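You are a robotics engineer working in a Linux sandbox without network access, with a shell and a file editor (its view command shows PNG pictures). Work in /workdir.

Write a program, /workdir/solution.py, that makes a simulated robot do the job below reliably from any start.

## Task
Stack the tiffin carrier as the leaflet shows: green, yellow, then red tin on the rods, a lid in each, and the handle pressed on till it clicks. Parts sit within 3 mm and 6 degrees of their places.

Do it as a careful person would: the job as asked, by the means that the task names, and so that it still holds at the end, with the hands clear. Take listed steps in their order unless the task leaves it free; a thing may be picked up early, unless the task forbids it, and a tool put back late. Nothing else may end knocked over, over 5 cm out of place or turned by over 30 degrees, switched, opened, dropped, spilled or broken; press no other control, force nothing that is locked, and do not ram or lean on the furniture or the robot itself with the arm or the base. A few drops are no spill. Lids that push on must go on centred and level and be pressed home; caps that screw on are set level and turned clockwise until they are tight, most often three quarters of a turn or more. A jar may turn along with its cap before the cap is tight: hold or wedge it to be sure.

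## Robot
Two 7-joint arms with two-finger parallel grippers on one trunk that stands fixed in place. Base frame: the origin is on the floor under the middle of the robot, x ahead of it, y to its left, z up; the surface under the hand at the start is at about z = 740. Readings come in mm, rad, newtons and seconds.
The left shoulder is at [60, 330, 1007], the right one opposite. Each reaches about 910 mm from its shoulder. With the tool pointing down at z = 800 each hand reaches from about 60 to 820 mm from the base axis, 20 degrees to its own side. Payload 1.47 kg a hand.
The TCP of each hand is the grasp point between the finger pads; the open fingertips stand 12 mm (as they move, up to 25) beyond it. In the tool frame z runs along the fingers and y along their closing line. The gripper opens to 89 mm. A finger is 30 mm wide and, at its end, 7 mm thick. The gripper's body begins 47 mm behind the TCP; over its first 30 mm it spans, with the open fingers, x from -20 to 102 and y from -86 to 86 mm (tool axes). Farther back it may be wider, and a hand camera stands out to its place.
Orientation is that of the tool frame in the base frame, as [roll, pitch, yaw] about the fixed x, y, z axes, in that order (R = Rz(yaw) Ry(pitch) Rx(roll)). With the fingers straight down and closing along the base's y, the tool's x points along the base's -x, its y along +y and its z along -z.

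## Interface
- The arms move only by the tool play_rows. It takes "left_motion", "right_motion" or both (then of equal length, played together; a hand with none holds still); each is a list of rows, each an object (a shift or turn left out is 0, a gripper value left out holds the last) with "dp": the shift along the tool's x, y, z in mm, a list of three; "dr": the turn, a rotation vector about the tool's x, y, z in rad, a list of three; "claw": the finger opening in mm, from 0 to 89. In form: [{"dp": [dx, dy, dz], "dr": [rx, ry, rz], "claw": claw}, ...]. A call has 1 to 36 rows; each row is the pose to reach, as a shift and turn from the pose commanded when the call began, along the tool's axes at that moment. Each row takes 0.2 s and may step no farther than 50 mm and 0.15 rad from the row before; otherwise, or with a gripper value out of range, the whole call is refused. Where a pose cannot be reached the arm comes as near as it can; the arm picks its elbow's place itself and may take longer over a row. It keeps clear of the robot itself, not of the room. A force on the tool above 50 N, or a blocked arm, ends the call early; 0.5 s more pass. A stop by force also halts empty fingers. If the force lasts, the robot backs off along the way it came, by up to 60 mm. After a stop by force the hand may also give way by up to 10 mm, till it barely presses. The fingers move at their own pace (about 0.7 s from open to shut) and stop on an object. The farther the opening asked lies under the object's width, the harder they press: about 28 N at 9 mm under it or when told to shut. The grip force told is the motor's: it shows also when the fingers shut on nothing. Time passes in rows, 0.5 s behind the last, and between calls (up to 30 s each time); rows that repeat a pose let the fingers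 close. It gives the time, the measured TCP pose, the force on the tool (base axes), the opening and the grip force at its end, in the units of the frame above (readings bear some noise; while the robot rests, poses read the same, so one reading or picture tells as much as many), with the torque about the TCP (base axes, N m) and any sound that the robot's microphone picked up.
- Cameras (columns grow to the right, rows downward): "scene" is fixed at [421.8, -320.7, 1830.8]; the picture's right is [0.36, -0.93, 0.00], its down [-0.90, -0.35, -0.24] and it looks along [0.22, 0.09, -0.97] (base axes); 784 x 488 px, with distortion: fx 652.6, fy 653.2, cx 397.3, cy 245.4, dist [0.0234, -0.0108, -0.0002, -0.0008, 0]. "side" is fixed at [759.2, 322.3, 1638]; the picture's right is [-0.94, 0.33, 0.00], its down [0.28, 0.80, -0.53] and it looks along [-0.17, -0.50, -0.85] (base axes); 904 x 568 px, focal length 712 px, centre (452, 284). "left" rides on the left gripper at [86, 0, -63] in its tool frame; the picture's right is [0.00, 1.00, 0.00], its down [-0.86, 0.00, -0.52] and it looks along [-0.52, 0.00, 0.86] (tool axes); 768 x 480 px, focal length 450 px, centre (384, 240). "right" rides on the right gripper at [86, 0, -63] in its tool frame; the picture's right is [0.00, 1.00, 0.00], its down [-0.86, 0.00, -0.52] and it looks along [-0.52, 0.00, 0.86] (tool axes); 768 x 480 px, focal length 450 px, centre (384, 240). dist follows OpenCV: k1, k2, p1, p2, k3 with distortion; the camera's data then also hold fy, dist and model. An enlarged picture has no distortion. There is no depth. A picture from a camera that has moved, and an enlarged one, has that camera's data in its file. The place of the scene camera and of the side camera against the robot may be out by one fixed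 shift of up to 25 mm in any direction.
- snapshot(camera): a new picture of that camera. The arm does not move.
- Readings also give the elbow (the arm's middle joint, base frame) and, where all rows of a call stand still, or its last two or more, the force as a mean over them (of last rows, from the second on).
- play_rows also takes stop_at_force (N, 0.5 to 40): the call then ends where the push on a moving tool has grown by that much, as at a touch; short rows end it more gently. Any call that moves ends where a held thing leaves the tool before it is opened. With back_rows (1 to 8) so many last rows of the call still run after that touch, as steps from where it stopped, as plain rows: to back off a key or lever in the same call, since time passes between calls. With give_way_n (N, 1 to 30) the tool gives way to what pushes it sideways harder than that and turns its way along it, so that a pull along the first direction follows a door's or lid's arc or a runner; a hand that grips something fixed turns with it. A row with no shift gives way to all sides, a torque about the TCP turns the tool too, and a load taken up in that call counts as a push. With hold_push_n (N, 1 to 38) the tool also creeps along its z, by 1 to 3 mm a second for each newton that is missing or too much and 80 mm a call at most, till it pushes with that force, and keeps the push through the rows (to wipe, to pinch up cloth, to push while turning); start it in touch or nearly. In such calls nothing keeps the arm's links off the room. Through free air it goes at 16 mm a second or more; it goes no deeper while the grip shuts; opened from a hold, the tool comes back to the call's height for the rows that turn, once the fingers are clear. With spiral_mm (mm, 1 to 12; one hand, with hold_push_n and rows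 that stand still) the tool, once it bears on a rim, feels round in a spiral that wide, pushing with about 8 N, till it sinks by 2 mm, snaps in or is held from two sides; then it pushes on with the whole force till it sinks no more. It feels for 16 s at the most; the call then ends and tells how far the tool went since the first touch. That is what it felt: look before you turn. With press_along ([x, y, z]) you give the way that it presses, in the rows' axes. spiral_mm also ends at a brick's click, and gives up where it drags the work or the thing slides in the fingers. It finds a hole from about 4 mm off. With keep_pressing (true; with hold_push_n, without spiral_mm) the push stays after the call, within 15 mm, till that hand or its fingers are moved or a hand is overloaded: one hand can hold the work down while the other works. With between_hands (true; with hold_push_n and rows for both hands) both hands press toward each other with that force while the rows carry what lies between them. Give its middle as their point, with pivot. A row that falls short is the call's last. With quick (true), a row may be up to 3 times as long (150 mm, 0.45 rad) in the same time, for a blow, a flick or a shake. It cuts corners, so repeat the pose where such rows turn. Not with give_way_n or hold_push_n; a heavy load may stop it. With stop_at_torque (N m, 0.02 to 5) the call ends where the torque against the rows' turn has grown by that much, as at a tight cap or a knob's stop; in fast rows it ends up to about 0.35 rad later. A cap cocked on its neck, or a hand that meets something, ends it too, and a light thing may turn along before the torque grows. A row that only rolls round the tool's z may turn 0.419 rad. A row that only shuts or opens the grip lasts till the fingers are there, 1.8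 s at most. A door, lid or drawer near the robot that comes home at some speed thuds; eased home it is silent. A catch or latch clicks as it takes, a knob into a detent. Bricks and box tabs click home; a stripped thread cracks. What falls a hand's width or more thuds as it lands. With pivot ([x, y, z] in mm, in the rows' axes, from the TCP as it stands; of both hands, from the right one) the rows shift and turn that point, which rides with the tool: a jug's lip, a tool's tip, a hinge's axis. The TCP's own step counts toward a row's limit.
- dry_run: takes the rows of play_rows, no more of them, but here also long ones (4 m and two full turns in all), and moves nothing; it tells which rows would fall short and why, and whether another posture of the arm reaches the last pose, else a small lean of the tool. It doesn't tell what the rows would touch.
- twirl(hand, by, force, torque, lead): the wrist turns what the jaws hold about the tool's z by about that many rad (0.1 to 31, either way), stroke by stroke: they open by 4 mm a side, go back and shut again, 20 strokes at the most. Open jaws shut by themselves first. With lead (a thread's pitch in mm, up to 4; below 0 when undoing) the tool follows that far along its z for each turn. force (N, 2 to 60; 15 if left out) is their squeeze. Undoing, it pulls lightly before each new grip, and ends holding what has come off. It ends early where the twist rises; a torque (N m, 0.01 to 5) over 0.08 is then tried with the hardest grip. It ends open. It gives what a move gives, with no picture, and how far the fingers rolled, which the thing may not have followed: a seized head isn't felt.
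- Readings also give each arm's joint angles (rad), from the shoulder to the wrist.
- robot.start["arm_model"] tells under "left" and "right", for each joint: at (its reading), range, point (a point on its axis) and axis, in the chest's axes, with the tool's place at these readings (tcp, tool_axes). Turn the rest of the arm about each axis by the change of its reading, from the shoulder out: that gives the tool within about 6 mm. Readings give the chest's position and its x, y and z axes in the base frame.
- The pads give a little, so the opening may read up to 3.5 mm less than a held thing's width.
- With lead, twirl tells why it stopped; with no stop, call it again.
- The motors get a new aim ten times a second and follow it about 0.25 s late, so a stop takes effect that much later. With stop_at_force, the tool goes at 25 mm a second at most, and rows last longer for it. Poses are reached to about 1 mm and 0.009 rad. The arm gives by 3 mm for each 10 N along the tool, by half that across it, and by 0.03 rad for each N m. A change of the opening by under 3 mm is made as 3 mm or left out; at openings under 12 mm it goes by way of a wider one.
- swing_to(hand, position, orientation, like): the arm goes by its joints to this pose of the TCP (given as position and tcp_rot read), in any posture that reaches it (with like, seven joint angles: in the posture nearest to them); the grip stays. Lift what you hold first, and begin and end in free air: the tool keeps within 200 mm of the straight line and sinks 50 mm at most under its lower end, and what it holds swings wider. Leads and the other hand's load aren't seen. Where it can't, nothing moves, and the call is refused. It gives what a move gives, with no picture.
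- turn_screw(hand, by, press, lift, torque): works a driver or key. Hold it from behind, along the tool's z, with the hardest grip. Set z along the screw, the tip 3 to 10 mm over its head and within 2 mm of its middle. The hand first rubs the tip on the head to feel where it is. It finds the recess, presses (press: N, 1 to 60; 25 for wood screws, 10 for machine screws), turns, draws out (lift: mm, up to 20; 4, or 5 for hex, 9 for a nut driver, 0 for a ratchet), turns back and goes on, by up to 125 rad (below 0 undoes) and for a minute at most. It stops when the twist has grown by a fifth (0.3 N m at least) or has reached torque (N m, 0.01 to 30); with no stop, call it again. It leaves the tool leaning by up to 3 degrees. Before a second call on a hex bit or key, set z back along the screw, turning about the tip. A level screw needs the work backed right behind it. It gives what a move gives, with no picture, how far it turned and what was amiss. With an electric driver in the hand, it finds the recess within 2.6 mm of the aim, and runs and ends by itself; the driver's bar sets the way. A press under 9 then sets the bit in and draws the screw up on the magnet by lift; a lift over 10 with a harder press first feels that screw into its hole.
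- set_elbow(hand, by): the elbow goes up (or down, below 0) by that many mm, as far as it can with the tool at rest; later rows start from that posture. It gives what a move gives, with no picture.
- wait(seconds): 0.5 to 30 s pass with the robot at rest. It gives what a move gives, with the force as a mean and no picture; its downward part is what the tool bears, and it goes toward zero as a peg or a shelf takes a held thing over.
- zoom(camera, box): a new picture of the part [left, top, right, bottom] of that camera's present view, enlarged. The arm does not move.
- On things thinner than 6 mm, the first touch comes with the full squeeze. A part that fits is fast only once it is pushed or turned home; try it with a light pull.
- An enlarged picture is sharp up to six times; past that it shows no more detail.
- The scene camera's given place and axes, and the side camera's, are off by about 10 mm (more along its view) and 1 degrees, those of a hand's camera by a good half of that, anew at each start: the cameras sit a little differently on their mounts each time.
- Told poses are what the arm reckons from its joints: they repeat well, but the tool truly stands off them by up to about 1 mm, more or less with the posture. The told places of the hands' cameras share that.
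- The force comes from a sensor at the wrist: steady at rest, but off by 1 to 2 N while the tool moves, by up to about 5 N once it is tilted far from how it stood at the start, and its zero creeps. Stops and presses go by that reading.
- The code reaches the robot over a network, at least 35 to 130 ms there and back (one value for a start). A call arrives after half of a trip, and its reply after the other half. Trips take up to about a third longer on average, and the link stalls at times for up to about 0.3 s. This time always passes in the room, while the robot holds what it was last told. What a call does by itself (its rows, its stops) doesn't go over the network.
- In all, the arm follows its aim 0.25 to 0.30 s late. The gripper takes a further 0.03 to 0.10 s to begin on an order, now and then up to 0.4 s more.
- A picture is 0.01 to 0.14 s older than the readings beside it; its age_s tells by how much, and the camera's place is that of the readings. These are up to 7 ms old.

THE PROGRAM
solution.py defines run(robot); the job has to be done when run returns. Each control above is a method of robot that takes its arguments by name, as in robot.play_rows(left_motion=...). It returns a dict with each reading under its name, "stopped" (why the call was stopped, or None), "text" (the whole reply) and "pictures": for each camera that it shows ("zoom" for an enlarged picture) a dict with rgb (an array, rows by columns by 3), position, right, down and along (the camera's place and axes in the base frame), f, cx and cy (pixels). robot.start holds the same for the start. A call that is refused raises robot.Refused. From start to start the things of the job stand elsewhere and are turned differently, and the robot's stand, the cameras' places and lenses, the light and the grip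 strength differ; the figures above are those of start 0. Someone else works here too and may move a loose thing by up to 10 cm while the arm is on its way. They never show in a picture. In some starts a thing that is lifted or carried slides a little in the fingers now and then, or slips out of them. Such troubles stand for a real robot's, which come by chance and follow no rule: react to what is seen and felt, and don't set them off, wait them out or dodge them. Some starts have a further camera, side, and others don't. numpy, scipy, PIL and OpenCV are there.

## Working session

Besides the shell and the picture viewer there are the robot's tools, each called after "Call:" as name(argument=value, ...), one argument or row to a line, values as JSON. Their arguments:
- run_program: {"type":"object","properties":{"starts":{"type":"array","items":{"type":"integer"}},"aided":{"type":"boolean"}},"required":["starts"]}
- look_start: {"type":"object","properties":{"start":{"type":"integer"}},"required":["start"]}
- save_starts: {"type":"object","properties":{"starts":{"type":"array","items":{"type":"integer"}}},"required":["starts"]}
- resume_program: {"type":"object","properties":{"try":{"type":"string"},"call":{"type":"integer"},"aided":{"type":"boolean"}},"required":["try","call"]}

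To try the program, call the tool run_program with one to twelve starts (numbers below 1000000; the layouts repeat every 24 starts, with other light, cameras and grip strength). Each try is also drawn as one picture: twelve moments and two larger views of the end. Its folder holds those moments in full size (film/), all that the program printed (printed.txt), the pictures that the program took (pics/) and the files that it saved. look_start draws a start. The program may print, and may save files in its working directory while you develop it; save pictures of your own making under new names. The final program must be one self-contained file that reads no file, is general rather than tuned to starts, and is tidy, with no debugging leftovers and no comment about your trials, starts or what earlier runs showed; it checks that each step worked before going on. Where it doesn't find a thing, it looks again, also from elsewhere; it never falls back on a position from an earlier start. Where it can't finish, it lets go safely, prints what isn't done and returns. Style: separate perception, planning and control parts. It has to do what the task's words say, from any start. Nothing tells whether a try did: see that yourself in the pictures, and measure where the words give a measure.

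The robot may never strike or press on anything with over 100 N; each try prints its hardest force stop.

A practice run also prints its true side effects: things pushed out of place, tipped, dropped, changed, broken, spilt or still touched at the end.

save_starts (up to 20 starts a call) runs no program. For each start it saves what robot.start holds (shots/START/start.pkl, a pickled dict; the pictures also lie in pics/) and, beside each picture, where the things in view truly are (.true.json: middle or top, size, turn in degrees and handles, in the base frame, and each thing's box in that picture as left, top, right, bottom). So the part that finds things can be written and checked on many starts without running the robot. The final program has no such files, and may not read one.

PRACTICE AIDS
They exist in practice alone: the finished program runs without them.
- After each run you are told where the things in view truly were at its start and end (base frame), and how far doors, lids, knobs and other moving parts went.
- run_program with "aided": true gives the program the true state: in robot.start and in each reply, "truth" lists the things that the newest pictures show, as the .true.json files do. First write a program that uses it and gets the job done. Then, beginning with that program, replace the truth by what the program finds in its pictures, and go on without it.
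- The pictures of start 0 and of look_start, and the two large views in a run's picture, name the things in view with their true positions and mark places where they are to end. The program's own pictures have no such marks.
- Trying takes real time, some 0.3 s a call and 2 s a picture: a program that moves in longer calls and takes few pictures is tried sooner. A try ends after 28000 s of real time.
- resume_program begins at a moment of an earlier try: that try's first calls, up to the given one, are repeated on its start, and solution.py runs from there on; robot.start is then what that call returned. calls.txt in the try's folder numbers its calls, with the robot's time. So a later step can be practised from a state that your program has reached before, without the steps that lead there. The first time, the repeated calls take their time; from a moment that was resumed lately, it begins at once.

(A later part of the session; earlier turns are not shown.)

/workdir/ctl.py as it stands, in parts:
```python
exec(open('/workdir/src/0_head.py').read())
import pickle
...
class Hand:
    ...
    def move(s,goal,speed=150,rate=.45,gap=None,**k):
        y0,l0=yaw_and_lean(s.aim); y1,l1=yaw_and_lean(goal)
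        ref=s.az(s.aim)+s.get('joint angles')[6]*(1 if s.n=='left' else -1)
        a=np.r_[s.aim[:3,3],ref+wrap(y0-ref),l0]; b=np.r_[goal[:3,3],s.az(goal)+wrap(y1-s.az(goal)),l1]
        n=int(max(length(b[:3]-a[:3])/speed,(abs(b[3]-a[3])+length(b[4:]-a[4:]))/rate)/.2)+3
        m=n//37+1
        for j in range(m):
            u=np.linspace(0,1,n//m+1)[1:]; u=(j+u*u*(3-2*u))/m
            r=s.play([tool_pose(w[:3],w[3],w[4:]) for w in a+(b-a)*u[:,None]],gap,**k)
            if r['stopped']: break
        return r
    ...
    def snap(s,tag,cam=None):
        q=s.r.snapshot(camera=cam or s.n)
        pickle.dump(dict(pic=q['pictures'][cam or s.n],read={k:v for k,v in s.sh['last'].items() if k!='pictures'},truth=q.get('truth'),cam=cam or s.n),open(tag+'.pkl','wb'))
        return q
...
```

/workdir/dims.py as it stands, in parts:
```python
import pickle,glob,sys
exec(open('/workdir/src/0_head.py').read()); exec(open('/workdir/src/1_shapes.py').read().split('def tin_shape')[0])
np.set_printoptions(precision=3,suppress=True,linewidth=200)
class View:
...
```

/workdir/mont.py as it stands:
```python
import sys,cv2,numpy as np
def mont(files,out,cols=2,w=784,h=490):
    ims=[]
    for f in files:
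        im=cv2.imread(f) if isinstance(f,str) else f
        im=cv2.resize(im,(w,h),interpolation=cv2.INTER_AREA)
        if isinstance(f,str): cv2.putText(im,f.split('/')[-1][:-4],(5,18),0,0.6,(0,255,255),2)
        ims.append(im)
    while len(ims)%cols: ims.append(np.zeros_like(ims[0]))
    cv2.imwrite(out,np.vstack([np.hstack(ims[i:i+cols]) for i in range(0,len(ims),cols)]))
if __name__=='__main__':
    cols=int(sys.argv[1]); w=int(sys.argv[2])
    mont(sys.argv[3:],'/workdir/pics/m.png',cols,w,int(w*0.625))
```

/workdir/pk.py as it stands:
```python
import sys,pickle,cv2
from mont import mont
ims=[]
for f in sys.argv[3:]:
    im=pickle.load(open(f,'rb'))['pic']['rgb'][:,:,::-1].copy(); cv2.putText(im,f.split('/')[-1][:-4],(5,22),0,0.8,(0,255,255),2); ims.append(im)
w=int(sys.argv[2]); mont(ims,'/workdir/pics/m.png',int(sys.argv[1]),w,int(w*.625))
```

View /workdir/pics/m.png

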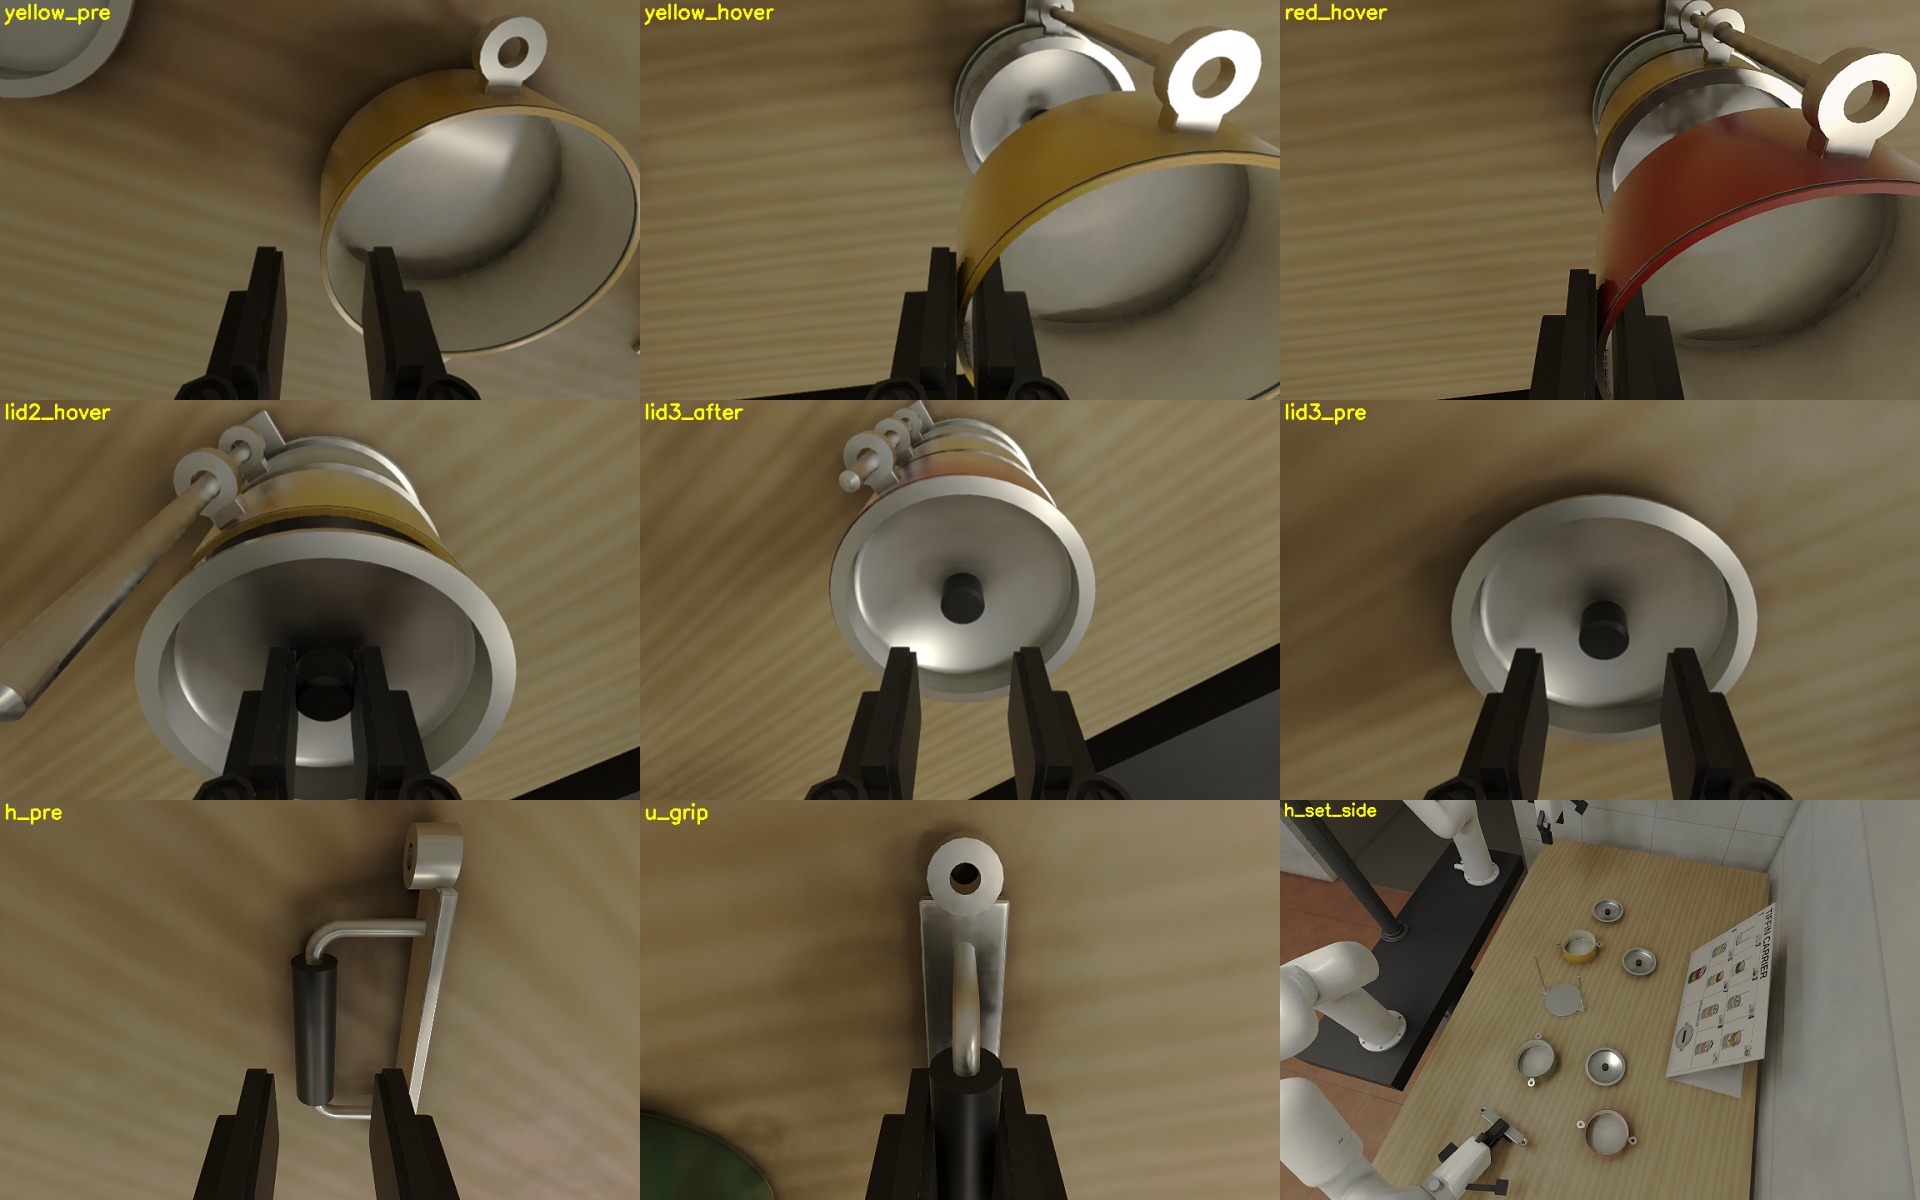

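```bash
cd /workdir && cp src/1_shapes.py old_shapes.py && sed -i "s#/workdir/src/1_shapes.py#/workdir/old_shapes.py#" dims.py && cp src/0_head.py old_head.py && sed -i "s#/workdir/src/0_head.py#/workdir/old_head.py#" dims.py ctl.py
cat > src/0_head.py <<'E'
"""Stacks a tiffin carrier: green, yellow and red tin on the rods, a lid in each, the handle on top.

Lengths are in mm, angles in rad and forces in N. A pose is a 4 x 4 matrix, in the base frame
unless it says otherwise. The file has these parts: geometry, shapes, perception, planning,
control, and the job, which ties them together.
"""
import itertools
from dataclasses import dataclass
from functools import lru_cache

import cv2
import numpy as np
from scipy.ndimage import maximum_filter
from scipy.optimize import least_squares
from scipy.sparse.csgraph import dijkstra
from scipy.spatial.transform import Rotation

# ========================================================================================= geometry

X, Y, Z = np.eye(3)
DEGREE = np.pi / 180
DOWN = np.diag([1.0, -1.0, -1.0])


def turn(vector):
    """The rotation matrix of a rotation vector."""
    return cv2.Rodrigues(np.asarray(vector, float))[0]


def turn_vector(matrix):
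    return Rotation.from_matrix(matrix[:3, :3]).as_rotvec()


def make_pose(position=(0, 0, 0), rotation=np.eye(3)):
    pose = np.eye(4)
    pose[:3, :3], pose[:3, 3] = rotation, position
    return pose


def inverse(pose):
    return make_pose(-pose[:3, :3].T @ pose[:3, 3], pose[:3, :3].T)


def apply(pose, points):
    return np.asarray(points, float) @ pose[:3, :3].T + pose[:3, 3]


def shifted(pose, shift):
    return make_pose(pose[:3, 3] + shift, pose[:3, :3])


def at_height(pose, height):
    return shifted(pose, Z * (height - pose[2, 3]))


def nudged(pose, step):
    """The pose after a shift (step[:3]) and a turn about its own origin (step[3:])."""
    return make_pose(pose[:3, 3] + step[:3], turn(step[3:]) @ pose[:3, :3])


def difference(pose, other):
    """The step that nudges other into pose."""
    return np.r_[pose[:3, 3] - other[:3, 3], turn_vector(pose[:3, :3] @ other[:3, :3].T)]


def length(vector):
    return np.linalg.norm(vector, axis=-1)


def unit(vector):
    return vector / np.maximum(length(vector), 1e-9)[..., None]


def apart(pose, other):
    """How far two poses are from each other as seen from above."""
    return length(pose[:2, 3] - other[:2, 3])


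def wrap(angle):
    return (angle + np.pi) % (2 * np.pi) - np.pi


def bearing(vector):
    return np.arctan2(vector[1], vector[0])


def heading(angle):
    return np.array([np.cos(angle), np.sin(angle), 0.0])


def tool_pose(position, yaw, lean=(0.0, 0.0)):
    """A tool that points down with its x along yaw, and then leans about its own x and y."""
    return make_pose(position, turn(Z * yaw) @ DOWN @ turn([*lean, 0.0]))


def yaw_and_lean(tool):
    """The inverse of tool_pose."""
    axis = np.array([tool[1, 2], -tool[0, 2], 0.0])
    lean = unit(axis) * np.arctan2(length(axis), -tool[2, 2])
    upright = turn(-lean) @ tool[:3, :3]
    return bearing(upright[:, 0]), (upright.T @ lean)[:2]


E
cat > src/1_shapes.py <<'E'
# =========================================================================================== shapes
# Each part has its origin under its middle, its z up and its x along the line through the rods.

TABLE = 740.0
ROD_X, ROD_HEIGHT, BASE_RADIUS, BASE_HEIGHT = 63.5, 174.0, 56.0, 5.0
RADIUS, TIN_HEIGHT, TIER, EAR_LOW, EAR_HIGH = 52.0, 48.2, 50.0, 29.8, 37.0
LID_HEIGHT, LID_PLUG, LID_FLOOR, KNOB_RADIUS = 16.8, 15.0, 2.0, 9.0
GRIP_HEIGHT, GRIP_RADIUS, BAR_HALF_WIDTH, LYING_ROLL = 40.0, 7.7, 11.7, 96 * DEGREE
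SHARP, FAINT = 1.0, 0.3


def line(start, end, weight, count):
    """Samples of a straight edge: rows of point, direction and weight."""
    start, end = np.array(start, float), np.array(end, float)
    points = start + (end - start) * ((np.arange(count) + 0.5) / count)[:, None]
    return np.c_[points, np.tile(unit(end - start), (count, 1)), np.full(count, weight)]


def ring(centre, radius, weight, count, plane=(X, Y)):
    """Samples of a round edge."""
    angles = ((np.arange(count) + 0.5) * 2 * np.pi / count)[:, None]
    out = np.cos(angles) * plane[0] + np.sin(angles) * plane[1]
    forward = np.cos(angles) * plane[1] - np.sin(angles) * plane[0]
    return np.c_[np.array(centre) + radius * out, forward, np.full(count, weight)]


class Tube:
    """A cylinder from start to end, hollow where it has a bore."""

    def __init__(self, start, end, radius, bore=0.0):
        self.start, self.end = np.array(start, float), np.array(end, float)
        self.radius, self.bore = radius, bore
        self.axis, self.height = unit(self.end - self.start), length(self.end - self.start)

    def hides(self, points, rays):
        """Which of the rays that leave the points run through this solid."""
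        skin = 0.2
        along, speed = (points - self.start) @ self.axis, rays @ self.axis + 1e-9
        ends = np.array([skin - along, self.height - skin - along]) / speed
        offset = points - self.start - along[:, None] * self.axis
        drift = rays - speed[:, None] * self.axis
        square = (drift * drift).sum(1) + 1e-12
        middle = -(offset * drift).sum(1) / square
        miss = (offset * offset).sum(1) - middle ** 2 * square

        def inside(radius):
            half = np.sqrt(np.maximum(radius ** 2 - miss, 0) / square)
            enter = np.maximum(np.maximum(ends.min(0), middle - half), 0)
            return np.maximum(np.minimum(ends.max(0), middle + half) - enter, 0)

        return inside(self.radius - skin) - (inside(self.bore + skin) if self.bore else 0) > 0.01

    def distance(self, points):
        along = (points - self.start) @ self.axis
        out = length(points - self.start - along[:, None] * self.axis)
        return np.hypot(np.maximum(np.maximum(out - self.radius, self.bore - out), 0),
                        np.maximum(np.maximum(-along, along - self.height), 0))

    def outline(self, eye, weight, count):
        """Samples of the two straight edges that an eye sees along the sides."""
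        side = eye - self.start - ((eye - self.start) @ self.axis) * self.axis
        angle = np.arccos(min(self.radius / max(length(side), 1e-6), 1.0))
        offsets = [self.radius * turn(self.axis * way) @ unit(side) for way in (angle, -angle)]
        return np.vstack([line(self.start + off, self.end + off, weight, count) for off in offsets])


class Block:
    """A box between two opposite corners."""

    def __init__(self, corner, opposite):
        self.low, self.high = np.minimum(corner, opposite), np.maximum(corner, opposite)

    def hides(self, points, rays):
        skin = 0.2
        planes = np.array([self.low + skin - points, self.high - skin - points]) / (rays + 1e-9)
        return planes.max(0).min(1) > np.maximum(planes.min(0).max(1), 0)

    def distance(self, points):
        return length(np.maximum(np.maximum(self.low - points, points - self.high), 0))


class Shape:
    """A thing in its own frame: its solids, its edges, and the tubes whose outline shows."""

    def __init__(self, solids, edges=(), outlines=()):
        self.solids, self.outlines = list(solids), list(outlines)
        self.edges = np.vstack([np.empty((0, 7)), *edges])
        sides = [tube.outline(1000 * (X + Y), *how) for tube, *how in self.outlines]
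        self.points = np.vstack([self.edges, *sides])[:, :3]

    def __add__(self, other):
        return Shape(self.solids + other.solids, [self.edges, other.edges],
                     self.outlines + other.outlines)

    def hides(self, points, eye):
        rays = unit(eye - points)
        return np.any([solid.hides(points, rays) for solid in self.solids], axis=0)

    def edges_seen_from(self, eye):
        edges = np.vstack([self.edges] + [tube.outline(eye, *how) for tube, *how in self.outlines])
        return edges[~self.hides(edges[:, :3], eye)]

    def distance(self, points):
        return min(solid.distance(points).min(initial=np.inf) for solid in self.solids)


def upright_tube(x, low, high, radius, bore=0.0):
    return Tube((x, 0, low), (x, 0, high), radius, bore)


def tin_shape(foot=0.0, covered=False):
    """A tin with its foot at this height; where it is covered, a lid hides its rim."""
    rim, bore, ear, hole = foot + TIN_HEIGHT, 49.8, 8.85, 4.0
    wall = upright_tube(0, foot + 2.3, rim, RADIUS, bore)
    solids = [wall, upright_tube(0, foot, foot + 3, bore + 0.5)]
    edges = [ring(wall.start, RADIUS, FAINT, 48)]
    if covered:
        solids.append(upright_tube(0, rim, foot + TIER, RADIUS + 1.5))
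    else:
        edges += [ring(Z * rim, RADIUS, SHARP, 60), ring(Z * rim, bore, SHARP, 60)]
    for x in (-ROD_X, ROD_X):
        eye = upright_tube(x, foot + EAR_LOW, foot + EAR_HIGH, ear, hole)
        solids += [eye, Block((0.82 * x, -4, eye.start[2]), (0.89 * x, 4, eye.end[2] + 0.3))]
        edges += [ring(eye.end, ear, SHARP, 24), ring(eye.end, hole, SHARP, 16),
                  ring(eye.start, ear, FAINT, 24)]
    return Shape(solids, edges, [(wall, FAINT, 10)])


def lid_shape():
    plug, bore = 48.3, 45.9
    knob = upright_tube(0, LID_FLOOR, 14.5, KNOB_RADIUS)
    flange = upright_tube(0, LID_PLUG, LID_HEIGHT, RADIUS, bore)
    solids = [knob, flange, upright_tube(0, 0, LID_HEIGHT, plug, bore),
              upright_tube(0, 0, LID_FLOOR, plug)]
    edges = [ring(flange.end, RADIUS, SHARP, 60), ring(flange.end, bore, SHARP, 60),
             ring(flange.start, RADIUS, FAINT, 48), ring(0 * Z, plug, FAINT, 48),
             ring(knob.start, KNOB_RADIUS, SHARP, 30), ring(knob.end, KNOB_RADIUS, SHARP, 30)]
    return Shape(solids, edges, [(knob, SHARP, 6)])


def frame_shape():
    tab_x, tab_y, top = 72.0, 11.0, BASE_HEIGHT
    solids = [upright_tube(0, 0, top, BASE_RADIUS), Block((-tab_x, -tab_y, 0), (tab_x, tab_y, top))]
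    edges = [ring(Z * top, BASE_RADIUS, SHARP, 60), ring(0 * Z, BASE_RADIUS, FAINT, 60)]
    outlines = []
    for end in (-1, 1):
        rod = upright_tube(end * ROD_X, top, ROD_HEIGHT - 3, 3.0)
        solids.append(rod)
        outlines.append((rod, FAINT, 36))
        edges += [ring(rod.end, rod.radius, FAINT, 24),
                  line((end * tab_x, -tab_y, top), (end * tab_x, tab_y, top), SHARP, 8)]
        edges += [line((end * BASE_RADIUS, y, top), (end * tab_x, y, top), SHARP, 6)
                  for y in (-tab_y, tab_y)]
    return Shape(solids, edges, outlines)


def handle_shape():
    bar_x, bar_y, bar_z = 56.4, BAR_HALF_WIDTH, 5.0
    grip = Tube((-30, 0, GRIP_HEIGHT), (30, 0, GRIP_HEIGHT), GRIP_RADIUS)
    solids = [grip, Block((-bar_x, -bar_y, 0), (bar_x, bar_y, bar_z))]
    edges, outlines = [], [(grip, SHARP, 16)]
    for end in (-1, 1):
        bush = upright_tube(end * ROD_X, 0, 12, 9.0, 3.4)
        post = upright_tube(end * 42.4, bar_z, 30, 2.8)
        solids += [bush, post, Tube((end * 30, 0, GRIP_HEIGHT), (end * 42, 0, 38), 2.8)]
        outlines += [(bush, FAINT, 5), (post, SHARP, 6)]
        edges += [ring((end * 30, 0, GRIP_HEIGHT), GRIP_RADIUS, SHARP, 12, (Y, Z)),
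                  ring(bush.start, bush.radius, FAINT, 20), ring(bush.end, bush.radius, SHARP, 20),
                  ring(bush.end, bush.bore, SHARP, 12)]
        edges += [line((-bar_x, end * bar_y, z), (bar_x, end * bar_y, z), SHARP, 16)
                  for z in (0, bar_z)]
    return Shape(solids, edges, outlines)


def fingertip_depth(gap):
    """How far the fingertips stand beyond the TCP: they swing on 55 mm links."""
    return np.sqrt(55 ** 2 - (gap / 2 - 9) ** 2) - 30


def fingers_shape(gap, margin=0.0):
    tip, inner, solids = fingertip_depth(gap), gap / 2, []
    for side in (-1, 1):
        for half_width, thickness, front in ((16, 7, tip), (8, 14, tip - 9), (14, 26, tip - 41)):
            solids.append(Block((-half_width - margin, side * (inner - margin), -47),
                                (half_width + margin, side * (inner + thickness + margin),
                                 front + margin)))
    return Shape(solids)


@lru_cache(maxsize=None)
def gripper_shape(gap):
    """Fingers, knuckles, housing, connector box, camera, its stalk and the wrist (tool frame)."""
    knuckles = 52 + gap / 2
    return fingers_shape(gap) + Shape([
        Block((-14, -knuckles, -80), (14, knuckles, -28)), Block((-30, -53, -150), (30, 53, -47)),
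        Block((-56, -16, -122), (-30, 16, -80)), Block((72, -13, -102), (108, 13, -60)),
        Block((30, -7, -128), (80, 7, -88)), upright_tube(0, -150, -75, 38),
        upright_tube(0, -290, -150, 48)])


FRAME = frame_shape()
SHAPES = {"tin": tin_shape(), "lid": lid_shape(), "handle": handle_shape(), "frame": FRAME}


E
cat > src/4_control.py <<'E'
# ========================================================================================== control


class Hand:
    """One arm with its gripper and camera."""

    READING_NOISE = np.diag([0.5 ** 2] * 3 + [0.003 ** 2] * 3)

    def __init__(self, robot, side):
        self.robot, self.side, self.arm = robot, side, Arm(side)
        self.reading, self.mount, self.calibrated = robot.start, np.eye(4), False
        self.aim, self.doubt = self.pose, self.READING_NOISE

    def read(self, name):
        return self.reading[f"{self.side}_{name}"]

    @property
    def pose(self):
        return make_pose(self.read("position"),
                         Rotation.from_euler("xyz", self.read("tcp_rot")).as_matrix())

    @property
    def gap(self):
        return self.read("finger_gap")

    @property
    def holding(self):
        return self.gap > 1.5 and self.read("grip_force") > 8

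    def look(self):
        picture = self.robot.snapshot(camera=self.side)["pictures"][self.side]
        return View(picture, self.mount, self.pose, self.gap)

    def play(self, poses, gap=None, **options):
        """Plays one row for each pose. Tells whether a touch ended them.

        Rows count from the pose last commanded, which the robot doesn't tell, so that pose is
        tracked as the aim, and is corrected by each reading.
        """
        steps = [inverse(self.aim) @ pose for pose in poses]
        rows = [{"dp": step[:3, 3].tolist(), "dr": turn_vector(step).tolist()} for step in steps]
        if gap is not None:
            rows[0]["claw"] = float(gap)
        was_holding = self.holding and gap is None
        self.reading = self.robot.play_rows(**{f"{self.side}_motion": rows}, **options)
        stopped, miss = self.reading["stopped"] or "", difference(self.pose, poses[-1])
        if stopped or length(miss[:3]) > 3 or "hold_push_n" in options:
            self.aim, self.doubt = self.pose, self.READING_NOISE
        else:
            lever = np.eye(6)
            lever[:3, 3:] = np.cross(np.eye(3), poses[-1][:3, 3] - self.aim[:3, 3]).T
            doubt = lever @ self.doubt @ lever.T + 0.01 * self.READING_NOISE
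            gain = doubt @ np.linalg.inv(doubt + self.READING_NOISE)
            self.aim, self.doubt = nudged(poses[-1], gain @ miss), doubt - gain @ doubt
        if was_holding and not self.holding:
            raise Trouble("the part left the fingers")
        if not options and (stopped or length(miss[:3]) > 12):
            raise Trouble(f"the {self.side} hand didn't arrive: {stopped or 'out of reach'}")
        return bool(stopped)

    def move(self, goal, gap=None, speed=150.0):
        """Goes straight to the goal, easing in and out; the wrist turns the way that unwinds it."""
        yaw, lean = yaw_and_lean(self.aim)
        wound = self.arm.outward(self.aim) + self.arm.sign * self.read("joint angles")[6]
        start = np.r_[self.aim[:3, 3], wound + wrap(yaw - wound), lean]
        end = np.r_[goal[:3, 3], self.arm.outward(goal) + self.arm.twist(goal), yaw_and_lean(goal)[1]]
        way = end - start
        seconds = max(length(way[:3]) / speed, (abs(way[3]) + length(way[4:])) / TURN_SPEED)
        rows = int(seconds / ROW_SECONDS) + 3
        calls = rows // (MOST_ROWS + 1) + 1
        time = np.linspace(0, 1, rows // calls + 1)[1:, None]
        for call in range(calls):
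            states = start + way * (call + time * time * (3 - 2 * time)) / calls
            self.play([tool_pose(state[:3], state[3], state[4:]) for state in states], gap)

    def rise(self):
        """Goes up till the fingers are above everything on the table."""
        if self.aim[2, 3] < TRAVEL_HEIGHT - 5:
            self.move(self.arm.within_reach(shifted(self.aim, Z * 45)))
        if self.aim[2, 3] < TRAVEL_HEIGHT - 5:
            self.move(self.arm.within_reach(at_height(self.aim, TRAVEL_HEIGHT)))

    def travel(self, goal, gap=None):
        """Takes the empty hand over everything to the goal, and keeps the elbow up."""
        self.rise()
        self.move(goal, gap)
        if self.arm.elbow_swing(self.aim, self.read("elbow")) > 70:
            self.reading = self.robot.set_elbow(hand=self.side, by=200)

    def feel(self, shift, force):
        """Goes slowly by the shift, but only as far as to a touch. Tells whether it touched."""
        rows = min(int(length(shift) / 3) + 1, MOST_ROWS)
        poses = [shifted(self.aim, shift * row / rows) for row in range(1, rows + 1)]
        return self.play(poses, stop_at_force=force)

    def grip(self, gap):
        self.play([self.aim], gap)

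    def press(self, force):
        """Presses straight down with this force. Tells whether something clicked."""
        down = self.aim[:3, :3].T @ -Z
        self.play([self.aim] * 8, hold_push_n=force, press_along=down.tolist())
        heard = [line for line in self.reading["text"].splitlines() if line.startswith("heard")]
        return any(sound in line for line in heard for sound in ("snap", "click"))


E
cat > src/3a_arm.py <<'E'
# ========================================================================================= planning

TRAVEL_HEIGHT = TABLE + ROD_HEIGHT + 50
ROW_SECONDS, MOST_ROWS, TURN_SPEED = 0.2, 36, 0.45


class Trouble(Exception):
    """A step can't be done, or didn't go as planned."""


class Arm:
    """What one arm can reach."""

    REACH, WRIST_BEHIND, WRIST_ASIDE, MOST_TWIST = 641.0, 247.0, 76.0, 125 * DEGREE

    def __init__(self, side):
        self.side, self.sign = side, 1 if side == "left" else -1
        self.shoulder = np.array([60.0, 330.0 * self.sign, 1007.0])
        self.park = tool_pose((300, 370 * self.sign, 1020), 0.0)

    def outward(self, pose):
        """The bearing from the shoulder."""
        return bearing(pose[:3, 3] - self.shoulder)

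    def twist(self, tool):
        """How far the last joint is from the middle of its range, with the elbow up."""
        return wrap(yaw_and_lean(tool)[0] - self.outward(tool))

    def elbow_swing(self, tool, elbow):
        return abs((elbow - self.shoulder) @ heading(self.outward(tool) + np.pi / 2))

    def wrist(self, tool):
        axis = tool[:3, 2]
        behind = tool[:3, 3] - self.WRIST_BEHIND * axis
        toward = self.shoulder - behind
        return behind + self.WRIST_ASIDE * unit(toward - (toward @ axis) * axis)

    def reaches(self, tool):
        return length(self.wrist(tool) - self.shoulder) < self.REACH

    def leaning_out(self, tool, angle):
        """The tool after its fingers have been pointed away from the shoulder by this angle."""
        return nudged(tool, np.r_[0, 0, 0, angle * heading(self.outward(tool) - np.pi / 2)])

    def within_reach(self, tool):
        """The tool at the same place, leaning out as much as it takes to get there."""
        for angle in np.arange(0, 45, 3) * DEGREE:
            if self.reaches(self.leaning_out(tool, angle)):
                return self.leaning_out(tool, angle)
        raise Trouble(f"a place is out of the {self.side} arm's reach")

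    def viewpoint(self, target, height, yaw=None, lean=0.0):
        """A pose at this height from which the camera has the target in front of the fingers."""
        level = tool_pose(target, self.outward(make_pose(target)) if yaw is None else yaw)
        for angle in np.arange(lean, 61 * DEGREE, 5 * DEGREE):
            tool = self.leaning_out(level, angle) @ make_pose(X * 30)
            tool = shifted(tool, tool[:3, 2] * (height - tool[2, 3]) / tool[2, 2])
            if self.reaches(tool):
                return tool
        raise Trouble(f"a place is out of the {self.side} camera's sight")


E
cat > lib.py <<'E'
import glob
def source(parts=None):
    return ''.join(open(f).read() for f in sorted(glob.glob('/workdir/src/*.py')))
E
cat > solution.py <<'E'
import sys,pickle; sys.path.insert(0,'/workdir')
import lib
exec(lib.source())
def run(robot):
    L,R=Hand(robot,'left'),Hand(robot,'right'); n=[0]
    def snap(h,tag):
        q=robot.snapshot(camera=h.side); n[0]+=1
        pickle.dump(dict(pic=q['pictures'][h.side],tool=h.pose,gap=h.gap,side=h.side,truth=q['truth']),open(f'{n[0]:02d}_{tag}.pkl','wb'))
    for h,p in ((L,(600,130,740)),(R,(600,-350,740))):
        g=h.arm.viewpoint(np.array(p,float),1080,lean=30*DEGREE); print(g[:3,3])
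        h.travel(g,gap=60); snap(h,'survey'); print(h.read('joint angles'),h.read('elbow'))
    L.travel(L.arm.park); print(L.read('joint angles'),L.read('elbow')); R.travel(R.arm.park)
    T=robot.snapshot(camera='scene')['truth']
    for h in (R,L):
        for t in sorted(T,key=lambda t:t['centre'][1]):
            c=np.array(t['centre'])
            if (c[1]>30)!=(h is L): continue
            if 'frame' in t['name']: h.travel(h.arm.viewpoint(np.r_[c[:2],880],1060))
            else: h.travel(h.arm.viewpoint(c,TRAVEL_HEIGHT),gap=30)
            snap(h,t['name'].replace(' ','_'))
        h.travel(h.arm.park)
E
```

```text
(no output)
```

Call:
run_program(
  starts=[1,3,4,7,8,11,14,16,18,19,20,23],
  aided=true,
)

```text
start 1: the program ran to its end; ended at 59 s after 29 calls; force stops 0; side effects: none; picture: runs/013_start1/film.png
truly, at the start (base frame, mm): tiffin frame middle [553.0, -191.0, 827.0], turned 108.0 degrees; green tin middle [570.0, -377.0, 764.0], turned -85.0 degrees; tin lid middle [719.0, 150.0, 748.0], turned 81.0 degrees; yellow tin middle [490.0, 113.0, 764.0], turned 156.0 degrees; tin lid middle [734.0, -354.0, 748.0], turned 148.0 degrees; red tin middle [484.0, -568.0, 764.0], turned -152.0 degrees; tin lid middle [663.0, 6.0, 748.0], turned -75.0 degrees; tiffin handle middle [770.0, -153.0, 764.0], turned -113.0 degrees
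truly, at the end (base frame, mm): tiffin frame middle [553.0, -191.0, 827.0], turned 108.0 degrees; green tin middle [570.0, -377.0, 764.0], turned -85.0 degrees; tin lid middle [719.0, 150.0, 748.0], turned 81.0 degrees; yellow tin middle [490.0, 113.0, 764.0], turned 156.0 degrees; tin lid middle [734.0, -354.0, 748.0], turned 148.0 degrees; red tin middle [484.0, -568.0, 764.0], turned -152.0 degrees; tin lid middle [663.0, 6.0, 748.0], turned -75.0 degrees; tiffin handle middle [770.0, -153.0, 764.0], turned -113.0 degrees
[ 448.40534016  186.14617031 1080.        ]
[0.075, -0.632, 0.23, 2.461, 0.239, 0.785, -0.183] [-72.0, 328.1, 1273.9]
[ 438.45268728 -344.0167662  1080.        ]
[0.208, -0.768, -0.194, 2.546, -0.227, 0.834, 0.18] [-100.8, -374.0, 1254.1]
[-0.164, -0.841, -0.002, 2.562, 0.0, 1.419, -0.164] [-121.0, 300.0, 1241.2]

start 3: the program ran to its end; ended at 57 s after 27 calls; force stops 0; side effects: none; picture: runs/013_start3/film.png
truly, at the start (base frame, mm): tiffin frame middle [711.0, -39.0, 827.0], turned -99.0 degrees; green tin middle [499.0, -120.0, 764.0], turned -35.0 degrees; tin lid middle [682.0, 325.0, 748.0], turned 40.0 degrees; yellow tin middle [521.0, 49.0, 764.0], turned 3.0 degrees; tin lid middle [767.0, -235.0, 748.0], turned 134.0 degrees; red tin middle [650.0, -391.0, 764.0], turned -14.0 degrees; tin lid middle [709.0, 131.0, 748.0], turned 27.0 degrees; tiffin handle middle [834.0, 10.0, 764.0], turned -111.0 degrees
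truly, at the end (base frame, mm): tiffin frame middle [711.0, -39.0, 827.0], turned -99.0 degrees; green tin middle [499.0, -120.0, 764.0], turned -35.0 degrees; tin lid middle [682.0, 325.0, 748.0], turned 40.0 degrees; yellow tin middle [521.0, 49.0, 764.0], turned 3.0 degrees; tin lid middle [767.0, -235.0, 748.0], turned 134.0 degrees; red tin middle [650.0, -391.0, 764.0], turned -14.0 degrees; tin lid middle [709.0, 131.0, 748.0], turned 27.0 degrees; tiffin handle middle [834.0, 10.0, 764.0], turned -111.0 degrees
[ 448.40534016  186.14617031 1080.        ]
[0.154, -0.621, 0.164, 2.463, 0.169, 0.777, -0.133] [-68.1, 341.0, 1275.0]
[ 438.45268728 -344.0167662  1080.        ]
[-0.12, -0.75, 0.066, 2.546, 0.077, 0.826, -0.065] [-100.0, -307.0, 1257.2]
[-0.091, -0.843, -0.051, 2.56, -0.04, 1.424, -0.12] [-123.0, 316.0, 1241.0]

start 4: the program ran to its end; ended at 58 s after 28 calls; force stops 0; side effects: none; picture: runs/013_start4/film.png
truly, at the start (base frame, mm): tiffin frame middle [661.0, -184.0, 827.0], turned 8.0 degrees; green tin middle [530.0, -364.0, 764.0], turned -86.0 degrees; tin lid middle [599.0, 184.0, 748.0], turned -88.0 degrees; yellow tin middle [421.0, 34.0, 764.0], turned -115.0 degrees; tin lid middle [465.0, -162.0, 748.0], turned 74.0 degrees; red tin middle [540.0, -559.0, 764.0], turned -1.0 degrees; tin lid middle [697.0, 17.0, 748.0], turned 13.0 degrees; tiffin handle middle [788.0, -153.0, 764.0], turned -99.0 degrees
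truly, at the end (base frame, mm): tiffin frame middle [661.0, -184.0, 827.0], turned 8.0 degrees; green tin middle [530.0, -364.0, 764.0], turned -86.0 degrees; tin lid middle [599.0, 184.0, 748.0], turned -88.0 degrees; yellow tin middle [421.0, 34.0, 764.0], turned -115.0 degrees; tin lid middle [465.0, -162.0, 748.0], turned 74.0 degrees; red tin middle [540.0, -559.0, 764.0], turned -1.0 degrees; tin lid middle [697.0, 17.0, 748.0], turned 13.0 degrees; tiffin handle middle [788.0, -153.0, 764.0], turned -99.0 degrees
[ 448.40534016  186.14617031 1080.        ]
[0.297, -0.613, 0.047, 2.463, 0.045, 0.77, -0.031] [-61.1, 363.9, 1277.0]
[ 438.45268728 -344.0167662  1080.        ]
[0.094, -0.754, -0.105, 2.546, -0.115, 0.826, 0.091] [-101.0, -350.8, 1256.1]
[0.04, -0.857, -0.147, 2.564, -0.108, 1.424, -0.04] [-126.9, 345.1, 1238.1]

start 7: the program ran to its end; ended at 60 s after 29 calls; force stops 0; side effects: none; picture: runs/013_start7/film.png
truly, at the start (base frame, mm): tiffin frame middle [614.0, -113.0, 827.0], turned -89.0 degrees; green tin middle [421.0, -201.0, 764.0], turned -61.0 degrees; tin lid middle [844.0, 270.0, 748.0], turned -20.0 degrees; yellow tin middle [557.0, 69.0, 764.0], turned -78.0 degrees; tin lid middle [717.0, -331.0, 748.0], turned -114.0 degrees; red tin middle [687.0, -546.0, 764.0], turned -72.0 degrees; tin lid middle [732.0, 126.0, 748.0], turned -89.0 degrees; tiffin handle middle [728.0, -83.0, 750.0], turned -100.0 degrees
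truly, at the end (base frame, mm): tiffin frame middle [614.0, -113.0, 827.0], turned -89.0 degrees; green tin middle [421.0, -201.0, 764.0], turned -61.0 degrees; tin lid middle [844.0, 270.0, 748.0], turned -20.0 degrees; yellow tin middle [557.0, 69.0, 764.0], turned -78.0 degrees; tin lid middle [717.0, -331.0, 748.0], turned -114.0 degrees; red tin middle [687.0, -546.0, 764.0], turned -72.0 degrees; tin lid middle [732.0, 126.0, 748.0], turned -89.0 degrees; tiffin handle middle [728.0, -83.0, 750.0], turned -100.0 degrees
[ 448.40534016  186.14617031 1080.        ]
[0.119, -0.621, 0.197, 2.457, 0.188, 0.782, -0.145] [-68.9, 334.9, 1275.0]
[ 438.45268728 -344.0167662  1080.        ]
[0.209, -0.77, -0.194, 2.545, -0.229, 0.84, 0.176] [-101.1, -375.0, 1252.8]
[-0.119, -0.845, -0.03, 2.566, -0.024, 1.417, -0.136] [-122.7, 309.7, 1241.1]

start 8: the program ran to its end; ended at 59 s after 28 calls; force stops 0; side effects: none; picture: runs/013_start8/film.png
truly, at the start (base frame, mm): tiffin frame middle [623.0, -68.0, 827.0], turned -173.0 degrees; green tin middle [447.0, -150.0, 764.0], turned -61.0 degrees; tin lid middle [682.0, 382.0, 748.0], turned -46.0 degrees; yellow tin middle [480.0, 155.0, 764.0], turned 114.0 degrees; tin lid middle [660.0, -445.0, 748.0], turned 33.0 degrees; red tin middle [467.0, -460.0, 764.0], turned 95.0 degrees; tin lid middle [707.0, 111.0, 748.0], turned -168.0 degrees; tiffin handle middle [765.0, -71.0, 750.0], turned 77.0 degrees
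truly, at the end (base frame, mm): tiffin frame middle [623.0, -68.0, 827.0], turned -173.0 degrees; green tin middle [447.0, -150.0, 764.0], turned -61.0 degrees; tin lid middle [682.0, 382.0, 748.0], turned -46.0 degrees; yellow tin middle [480.0, 155.0, 764.0], turned 114.0 degrees; tin lid middle [660.0, -445.0, 748.0], turned 33.0 degrees; red tin middle [467.0, -460.0, 764.0], turned 95.0 degrees; tin lid middle [707.0, 111.0, 748.0], turned -168.0 degrees; tiffin handle middle [765.0, -71.0, 750.0], turned 77.0 degrees
[ 448.40534016  186.14617031 1080.        ]
[0.126, -0.625, 0.19, 2.464, 0.19, 0.777, -0.148] [-70.0, 335.9, 1275.0]
[ 438.45268728 -344.0167662  1080.        ]
[0.243, -0.771, -0.22, 2.543, -0.257, 0.843, 0.195] [-100.0, -381.9, 1253.0]
[-0.117, -0.841, -0.033, 2.562, -0.026, 1.419, -0.131] [-121.9, 309.9, 1241.2]

start 11: the program ran to its end; ended at 63 s after 30 calls; force stops 0; side effects: none; picture: runs/013_start11/film.png
truly, at the start (base frame, mm): tiffin frame middle [526.0, -178.0, 827.0], turned -4.0 degrees; green tin middle [515.0, -401.0, 764.0], turned -96.0 degrees; tin lid middle [748.0, 159.0, 748.0], turned -7.0 degrees; yellow tin middle [576.0, 29.0, 764.0], turned 58.0 degrees; tin lid middle [689.0, -412.0, 748.0], turned 175.0 degrees; red tin middle [729.0, -577.0, 764.0], turned 179.0 degrees; tin lid middle [742.0, -13.0, 748.0], turned -105.0 degrees; tiffin handle middle [727.0, -173.0, 750.0], turned 82.0 degrees
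truly, at the end (base frame, mm): tiffin frame middle [526.0, -178.0, 827.0], turned -4.0 degrees; green tin middle [515.0, -401.0, 764.0], turned -96.0 degrees; tin lid middle [748.0, 159.0, 748.0], turned -7.0 degrees; yellow tin middle [576.0, 29.0, 764.0], turned 58.0 degrees; tin lid middle [689.0, -412.0, 748.0], turned 175.0 degrees; red tin middle [729.0, -577.0, 764.0], turned 179.0 degrees; tin lid middle [742.0, -13.0, 748.0], turned -105.0 degrees; tiffin handle middle [727.0, -173.0, 750.0], turned 82.0 degrees
[ 448.40534016  186.14617031 1080.        ]
[0.4, -0.614, -0.037, 2.47, -0.044, 0.761, 0.035] [-54.9, 380.9, 1277.0]
[ 438.45268728 -344.0167662  1080.        ]
[0.188, -0.763, -0.178, 2.543, -0.208, 0.841, 0.164] [-101.0, -369.8, 1253.9]
[0.152, -0.864, -0.222, 2.559, -0.166, 1.438, 0.024] [-126.1, 369.9, 1236.1]

start 14: the program ran to its end; ended at 57 s after 29 calls; force stops 0; side effects: none; picture: runs/013_start14/film.png
truly, at the start (base frame, mm): tiffin frame middle [577.0, -74.0, 827.0], turned -169.0 degrees; green tin middle [559.0, -266.0, 764.0], turned 161.0 degrees; tin lid middle [631.0, 312.0, 748.0], turned 160.0 degrees; yellow tin middle [627.0, 101.0, 764.0], turned -111.0 degrees; tin lid middle [745.0, -296.0, 748.0], turned -172.0 degrees; red tin middle [663.0, -463.0, 764.0], turned -123.0 degrees; tin lid middle [795.0, 79.0, 748.0], turned 48.0 degrees; tiffin handle middle [745.0, -91.0, 750.0], turned 91.0 degrees
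truly, at the end (base frame, mm): tiffin frame middle [577.0, -74.0, 827.0], turned -169.0 degrees; green tin middle [559.0, -266.0, 764.0], turned 161.0 degrees; tin lid middle [631.0, 312.0, 748.0], turned 160.0 degrees; yellow tin middle [627.0, 101.0, 764.0], turned -111.0 degrees; tin lid middle [745.0, -296.0, 748.0], turned -172.0 degrees; red tin middle [663.0, -463.0, 764.0], turned -123.0 degrees; tin lid middle [795.0, 79.0, 748.0], turned 48.0 degrees; tiffin handle middle [745.0, -91.0, 750.0], turned 91.0 degrees
[ 448.40534016  186.14617031 1080.        ]
[0.339, -0.611, 0.012, 2.463, 0.012, 0.77, -0.014] [-58.2, 371.1, 1277.0]
[ 438.45268728 -344.0167662  1080.        ]
[0.246, -0.771, -0.222, 2.539, -0.262, 0.848, 0.204] [-100.0, -382.1, 1253.1]
[0.094, -0.857, -0.183, 2.559, -0.136, 1.435, -0.007] [-126.1, 357.1, 1238.0]

start 16: the program ran to its end; ended at 56 s after 29 calls; force stops 0; side effects: none; picture: runs/013_start16/film.png
truly, at the start (base frame, mm): tiffin frame middle [524.0, -114.0, 827.0], turned -164.0 degrees; green tin middle [467.0, -310.0, 764.0], turned 11.0 degrees; tin lid middle [486.0, 246.0, 748.0], turned 13.0 degrees; yellow tin middle [603.0, 57.0, 764.0], turned -27.0 degrees; tin lid middle [695.0, -301.0, 748.0], turned -179.0 degrees; red tin middle [566.0, -531.0, 764.0], turned -135.0 degrees; tin lid middle [784.0, 196.0, 748.0], turned 128.0 degrees; tiffin handle middle [714.0, -116.0, 764.0], turned -122.0 degrees
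truly, at the end (base frame, mm): tiffin frame middle [524.0, -114.0, 827.0], turned -164.0 degrees; green tin middle [467.0, -310.0, 764.0], turned 11.0 degrees; tin lid middle [486.0, 246.0, 748.0], turned 13.0 degrees; yellow tin middle [603.0, 57.0, 764.0], turned -27.0 degrees; tin lid middle [695.0, -301.0, 748.0], turned -179.0 degrees; red tin middle [566.0, -531.0, 764.0], turned -135.0 degrees; tin lid middle [784.0, 196.0, 748.0], turned 128.0 degrees; tiffin handle middle [714.0, -116.0, 764.0], turned -122.0 degrees
[ 448.40534016  186.14617031 1080.        ]
[0.131, -0.623, 0.185, 2.463, 0.187, 0.778, -0.141] [-69.2, 336.9, 1275.2]
[ 438.45268728 -344.0167662  1080.        ]
[0.251, -0.771, -0.225, 2.541, -0.264, 0.845, 0.209] [-98.9, -383.0, 1253.0]
[-0.112, -0.841, -0.037, 2.56, -0.028, 1.422, -0.129] [-122.0, 311.9, 1241.0]

start 18: the program ran to its end; ended at 59 s after 29 calls; force stops 0; side effects: none; picture: runs/013_start18/film.png
truly, at the start (base frame, mm): tiffin frame middle [534.0, -33.0, 827.0], turned -169.0 degrees; green tin middle [535.0, -234.0, 764.0], turned -42.0 degrees; tin lid middle [706.0, 38.0, 748.0], turned -39.0 degrees; yellow tin middle [422.0, 155.0, 764.0], turned -15.0 degrees; tin lid middle [760.0, -310.0, 748.0], turned 159.0 degrees; red tin middle [677.0, -502.0, 764.0], turned 39.0 degrees; tin lid middle [870.0, 130.0, 748.0], turned 18.0 degrees; tiffin handle middle [725.0, -155.0, 750.0], turned -3.0 degrees
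truly, at the end (base frame, mm): tiffin frame middle [534.0, -33.0, 827.0], turned -169.0 degrees; green tin middle [535.0, -234.0, 764.0], turned -42.0 degrees; tin lid middle [706.0, 38.0, 748.0], turned -39.0 degrees; yellow tin middle [422.0, 155.0, 764.0], turned -15.0 degrees; tin lid middle [760.0, -310.0, 748.0], turned 159.0 degrees; red tin middle [677.0, -502.0, 764.0], turned 39.0 degrees; tin lid middle [870.0, 130.0, 748.0], turned 18.0 degrees; tiffin handle middle [725.0, -155.0, 750.0], turned -3.0 degrees
[ 448.40534016  186.14617031 1080.        ]
[0.22, -0.614, 0.112, 2.461, 0.112, 0.773, -0.086] [-64.9, 352.1, 1275.9]
[ 438.45268728 -344.0167662  1080.        ]
[0.243, -0.768, -0.218, 2.538, -0.257, 0.848, 0.202] [-99.1, -381.1, 1252.9]
[-0.014, -0.845, -0.106, 2.56, -0.077, 1.426, -0.072] [-124.8, 333.1, 1239.9]

start 19: the program ran to its end; ended at 59 s after 30 calls; force stops 0; side effects: none; picture: runs/013_start19/film.png
truly, at the start (base frame, mm): tiffin frame middle [640.0, -103.0, 827.0], turned 148.0 degrees; green tin middle [564.0, -297.0, 764.0], turned -45.0 degrees; tin lid middle [779.0, 262.0, 748.0], turned 128.0 degrees; yellow tin middle [380.0, 70.0, 764.0], turned 128.0 degrees; tin lid middle [757.0, -322.0, 748.0], turned 152.0 degrees; red tin middle [688.0, -530.0, 764.0], turned -76.0 degrees; tin lid middle [712.0, 71.0, 748.0], turned 57.0 degrees; tiffin handle middle [800.0, -110.0, 764.0], turned -92.0 degrees
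truly, at the end (base frame, mm): tiffin frame middle [640.0, -103.0, 827.0], turned 148.0 degrees; green tin middle [564.0, -297.0, 764.0], turned -45.0 degrees; tin lid middle [779.0, 262.0, 748.0], turned 128.0 degrees; yellow tin middle [380.0, 70.0, 764.0], turned 128.0 degrees; tin lid middle [757.0, -322.0, 748.0], turned 152.0 degrees; red tin middle [688.0, -530.0, 764.0], turned -76.0 degrees; tin lid middle [712.0, 71.0, 748.0], turned 57.0 degrees; tiffin handle middle [800.0, -110.0, 764.0], turned -92.0 degrees
[ 448.40534016  186.14617031 1080.        ]
[0.654, -0.635, -0.25, 2.461, -0.248, 0.784, 0.19] [-38.1, 421.0, 1272.9]
[ 438.45268728 -344.0167662  1080.        ]
[0.239, -0.77, -0.213, 2.541, -0.26, 0.845, 0.208] [-100.0, -379.9, 1252.9]
[0.099, -0.86, -0.183, 2.562, -0.14, 1.433, 0.003] [-127.2, 358.1, 1237.0]

start 20: the program ran to its end; ended at 59 s after 30 calls; force stops 0; side effects: none; picture: runs/013_start20/film.png
truly, at the start (base frame, mm): tiffin frame middle [529.0, -12.0, 827.0], turned -171.0 degrees; green tin middle [566.0, -222.0, 764.0], turned 150.0 degrees; tin lid middle [614.0, 313.0, 748.0], turned -87.0 degrees; yellow tin middle [560.0, 157.0, 764.0], turned -9.0 degrees; tin lid middle [737.0, -225.0, 748.0], turned -70.0 degrees; red tin middle [616.0, -393.0, 764.0], turned 163.0 degrees; tin lid middle [749.0, 188.0, 748.0], turned -85.0 degrees; tiffin handle middle [740.0, 26.0, 750.0], turned -103.0 degrees
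truly, at the end (base frame, mm): tiffin frame middle [529.0, -12.0, 827.0], turned -171.0 degrees; green tin middle [566.0, -222.0, 764.0], turned 150.0 degrees; tin lid middle [614.0, 313.0, 748.0], turned -87.0 degrees; yellow tin middle [560.0, 157.0, 764.0], turned -9.0 degrees; tin lid middle [737.0, -225.0, 748.0], turned -70.0 degrees; red tin middle [616.0, -393.0, 764.0], turned 163.0 degrees; tin lid middle [749.0, 188.0, 748.0], turned -85.0 degrees; tiffin handle middle [740.0, 26.0, 750.0], turned -103.0 degrees
[ 448.40534016  186.14617031 1080.        ]
[-2.489, 0.637, 2.894, 2.466, -0.251, 0.78, 0.187] [-38.1, 421.0, 1272.9]
[ 438.45268728 -344.0167662  1080.        ]
[-0.251, -0.761, 0.169, 2.541, 0.197, 0.836, -0.159] [-96.9, -281.0, 1254.9]
[-2.885, 0.88, 2.854, 2.552, -0.223, 1.456, 0.094] [-124.0, 394.1, 1232.1]

start 23: the program ran to its end; ended at 60 s after 29 calls; force stops 0; side effects: none; picture: runs/013_start23/film.png
truly, at the start (base frame, mm): tiffin frame middle [644.0, -124.0, 827.0], turned -87.0 degrees; green tin middle [434.0, -291.0, 764.0], turned -59.0 degrees; tin lid middle [781.0, 286.0, 748.0], turned -62.0 degrees; yellow tin middle [521.0, 60.0, 764.0], turned -102.0 degrees; tin lid middle [694.0, -347.0, 748.0], turned -87.0 degrees; red tin middle [623.0, -484.0, 764.0], turned -1.0 degrees; tin lid middle [666.0, 62.0, 748.0], turned -76.0 degrees; tiffin handle middle [817.0, -170.0, 750.0], turned 25.0 degrees
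truly, at the end (base frame, mm): tiffin frame middle [644.0, -124.0, 827.0], turned -87.0 degrees; green tin middle [434.0, -291.0, 764.0], turned -59.0 degrees; tin lid middle [781.0, 286.0, 748.0], turned -62.0 degrees; yellow tin middle [521.0, 60.0, 764.0], turned -102.0 degrees; tin lid middle [694.0, -347.0, 748.0], turned -87.0 degrees; red tin middle [623.0, -484.0, 764.0], turned -1.0 degrees; tin lid middle [666.0, 62.0, 748.0], turned -76.0 degrees; tiffin handle middle [817.0, -170.0, 750.0], turned 25.0 degrees
[ 448.40534016  186.14617031 1080.        ]
[0.18, -0.62, 0.147, 2.463, 0.143, 0.775, -0.103] [-66.8, 345.1, 1276.1]
[ 438.45268728 -344.0167662  1080.        ]
[0.211, -0.768, -0.195, 2.545, -0.23, 0.84, 0.182] [-101.0, -375.1, 1254.1]
[-0.063, -0.843, -0.073, 2.56, -0.051, 1.424, -0.105] [-124.0, 322.0, 1240.9]
```

```bash
cd /workdir && ls runs/013_start3/*.pkl | xargs -n1 basename | tr '\n' ' '; python3 pk.py 4 490 runs/013_start3/*.pkl runs/013_start23/*.pkl
```

```text
01_survey.pkl 02_survey.pkl 03_red_tin.pkl 04_tin_lid.pkl 05_green_tin.pkl 06_tiffin_frame.pkl 07_tiffin_handle.pkl 08_yellow_tin.pkl 09_tin_lid.pkl 10_tin_lid.pkl 
```

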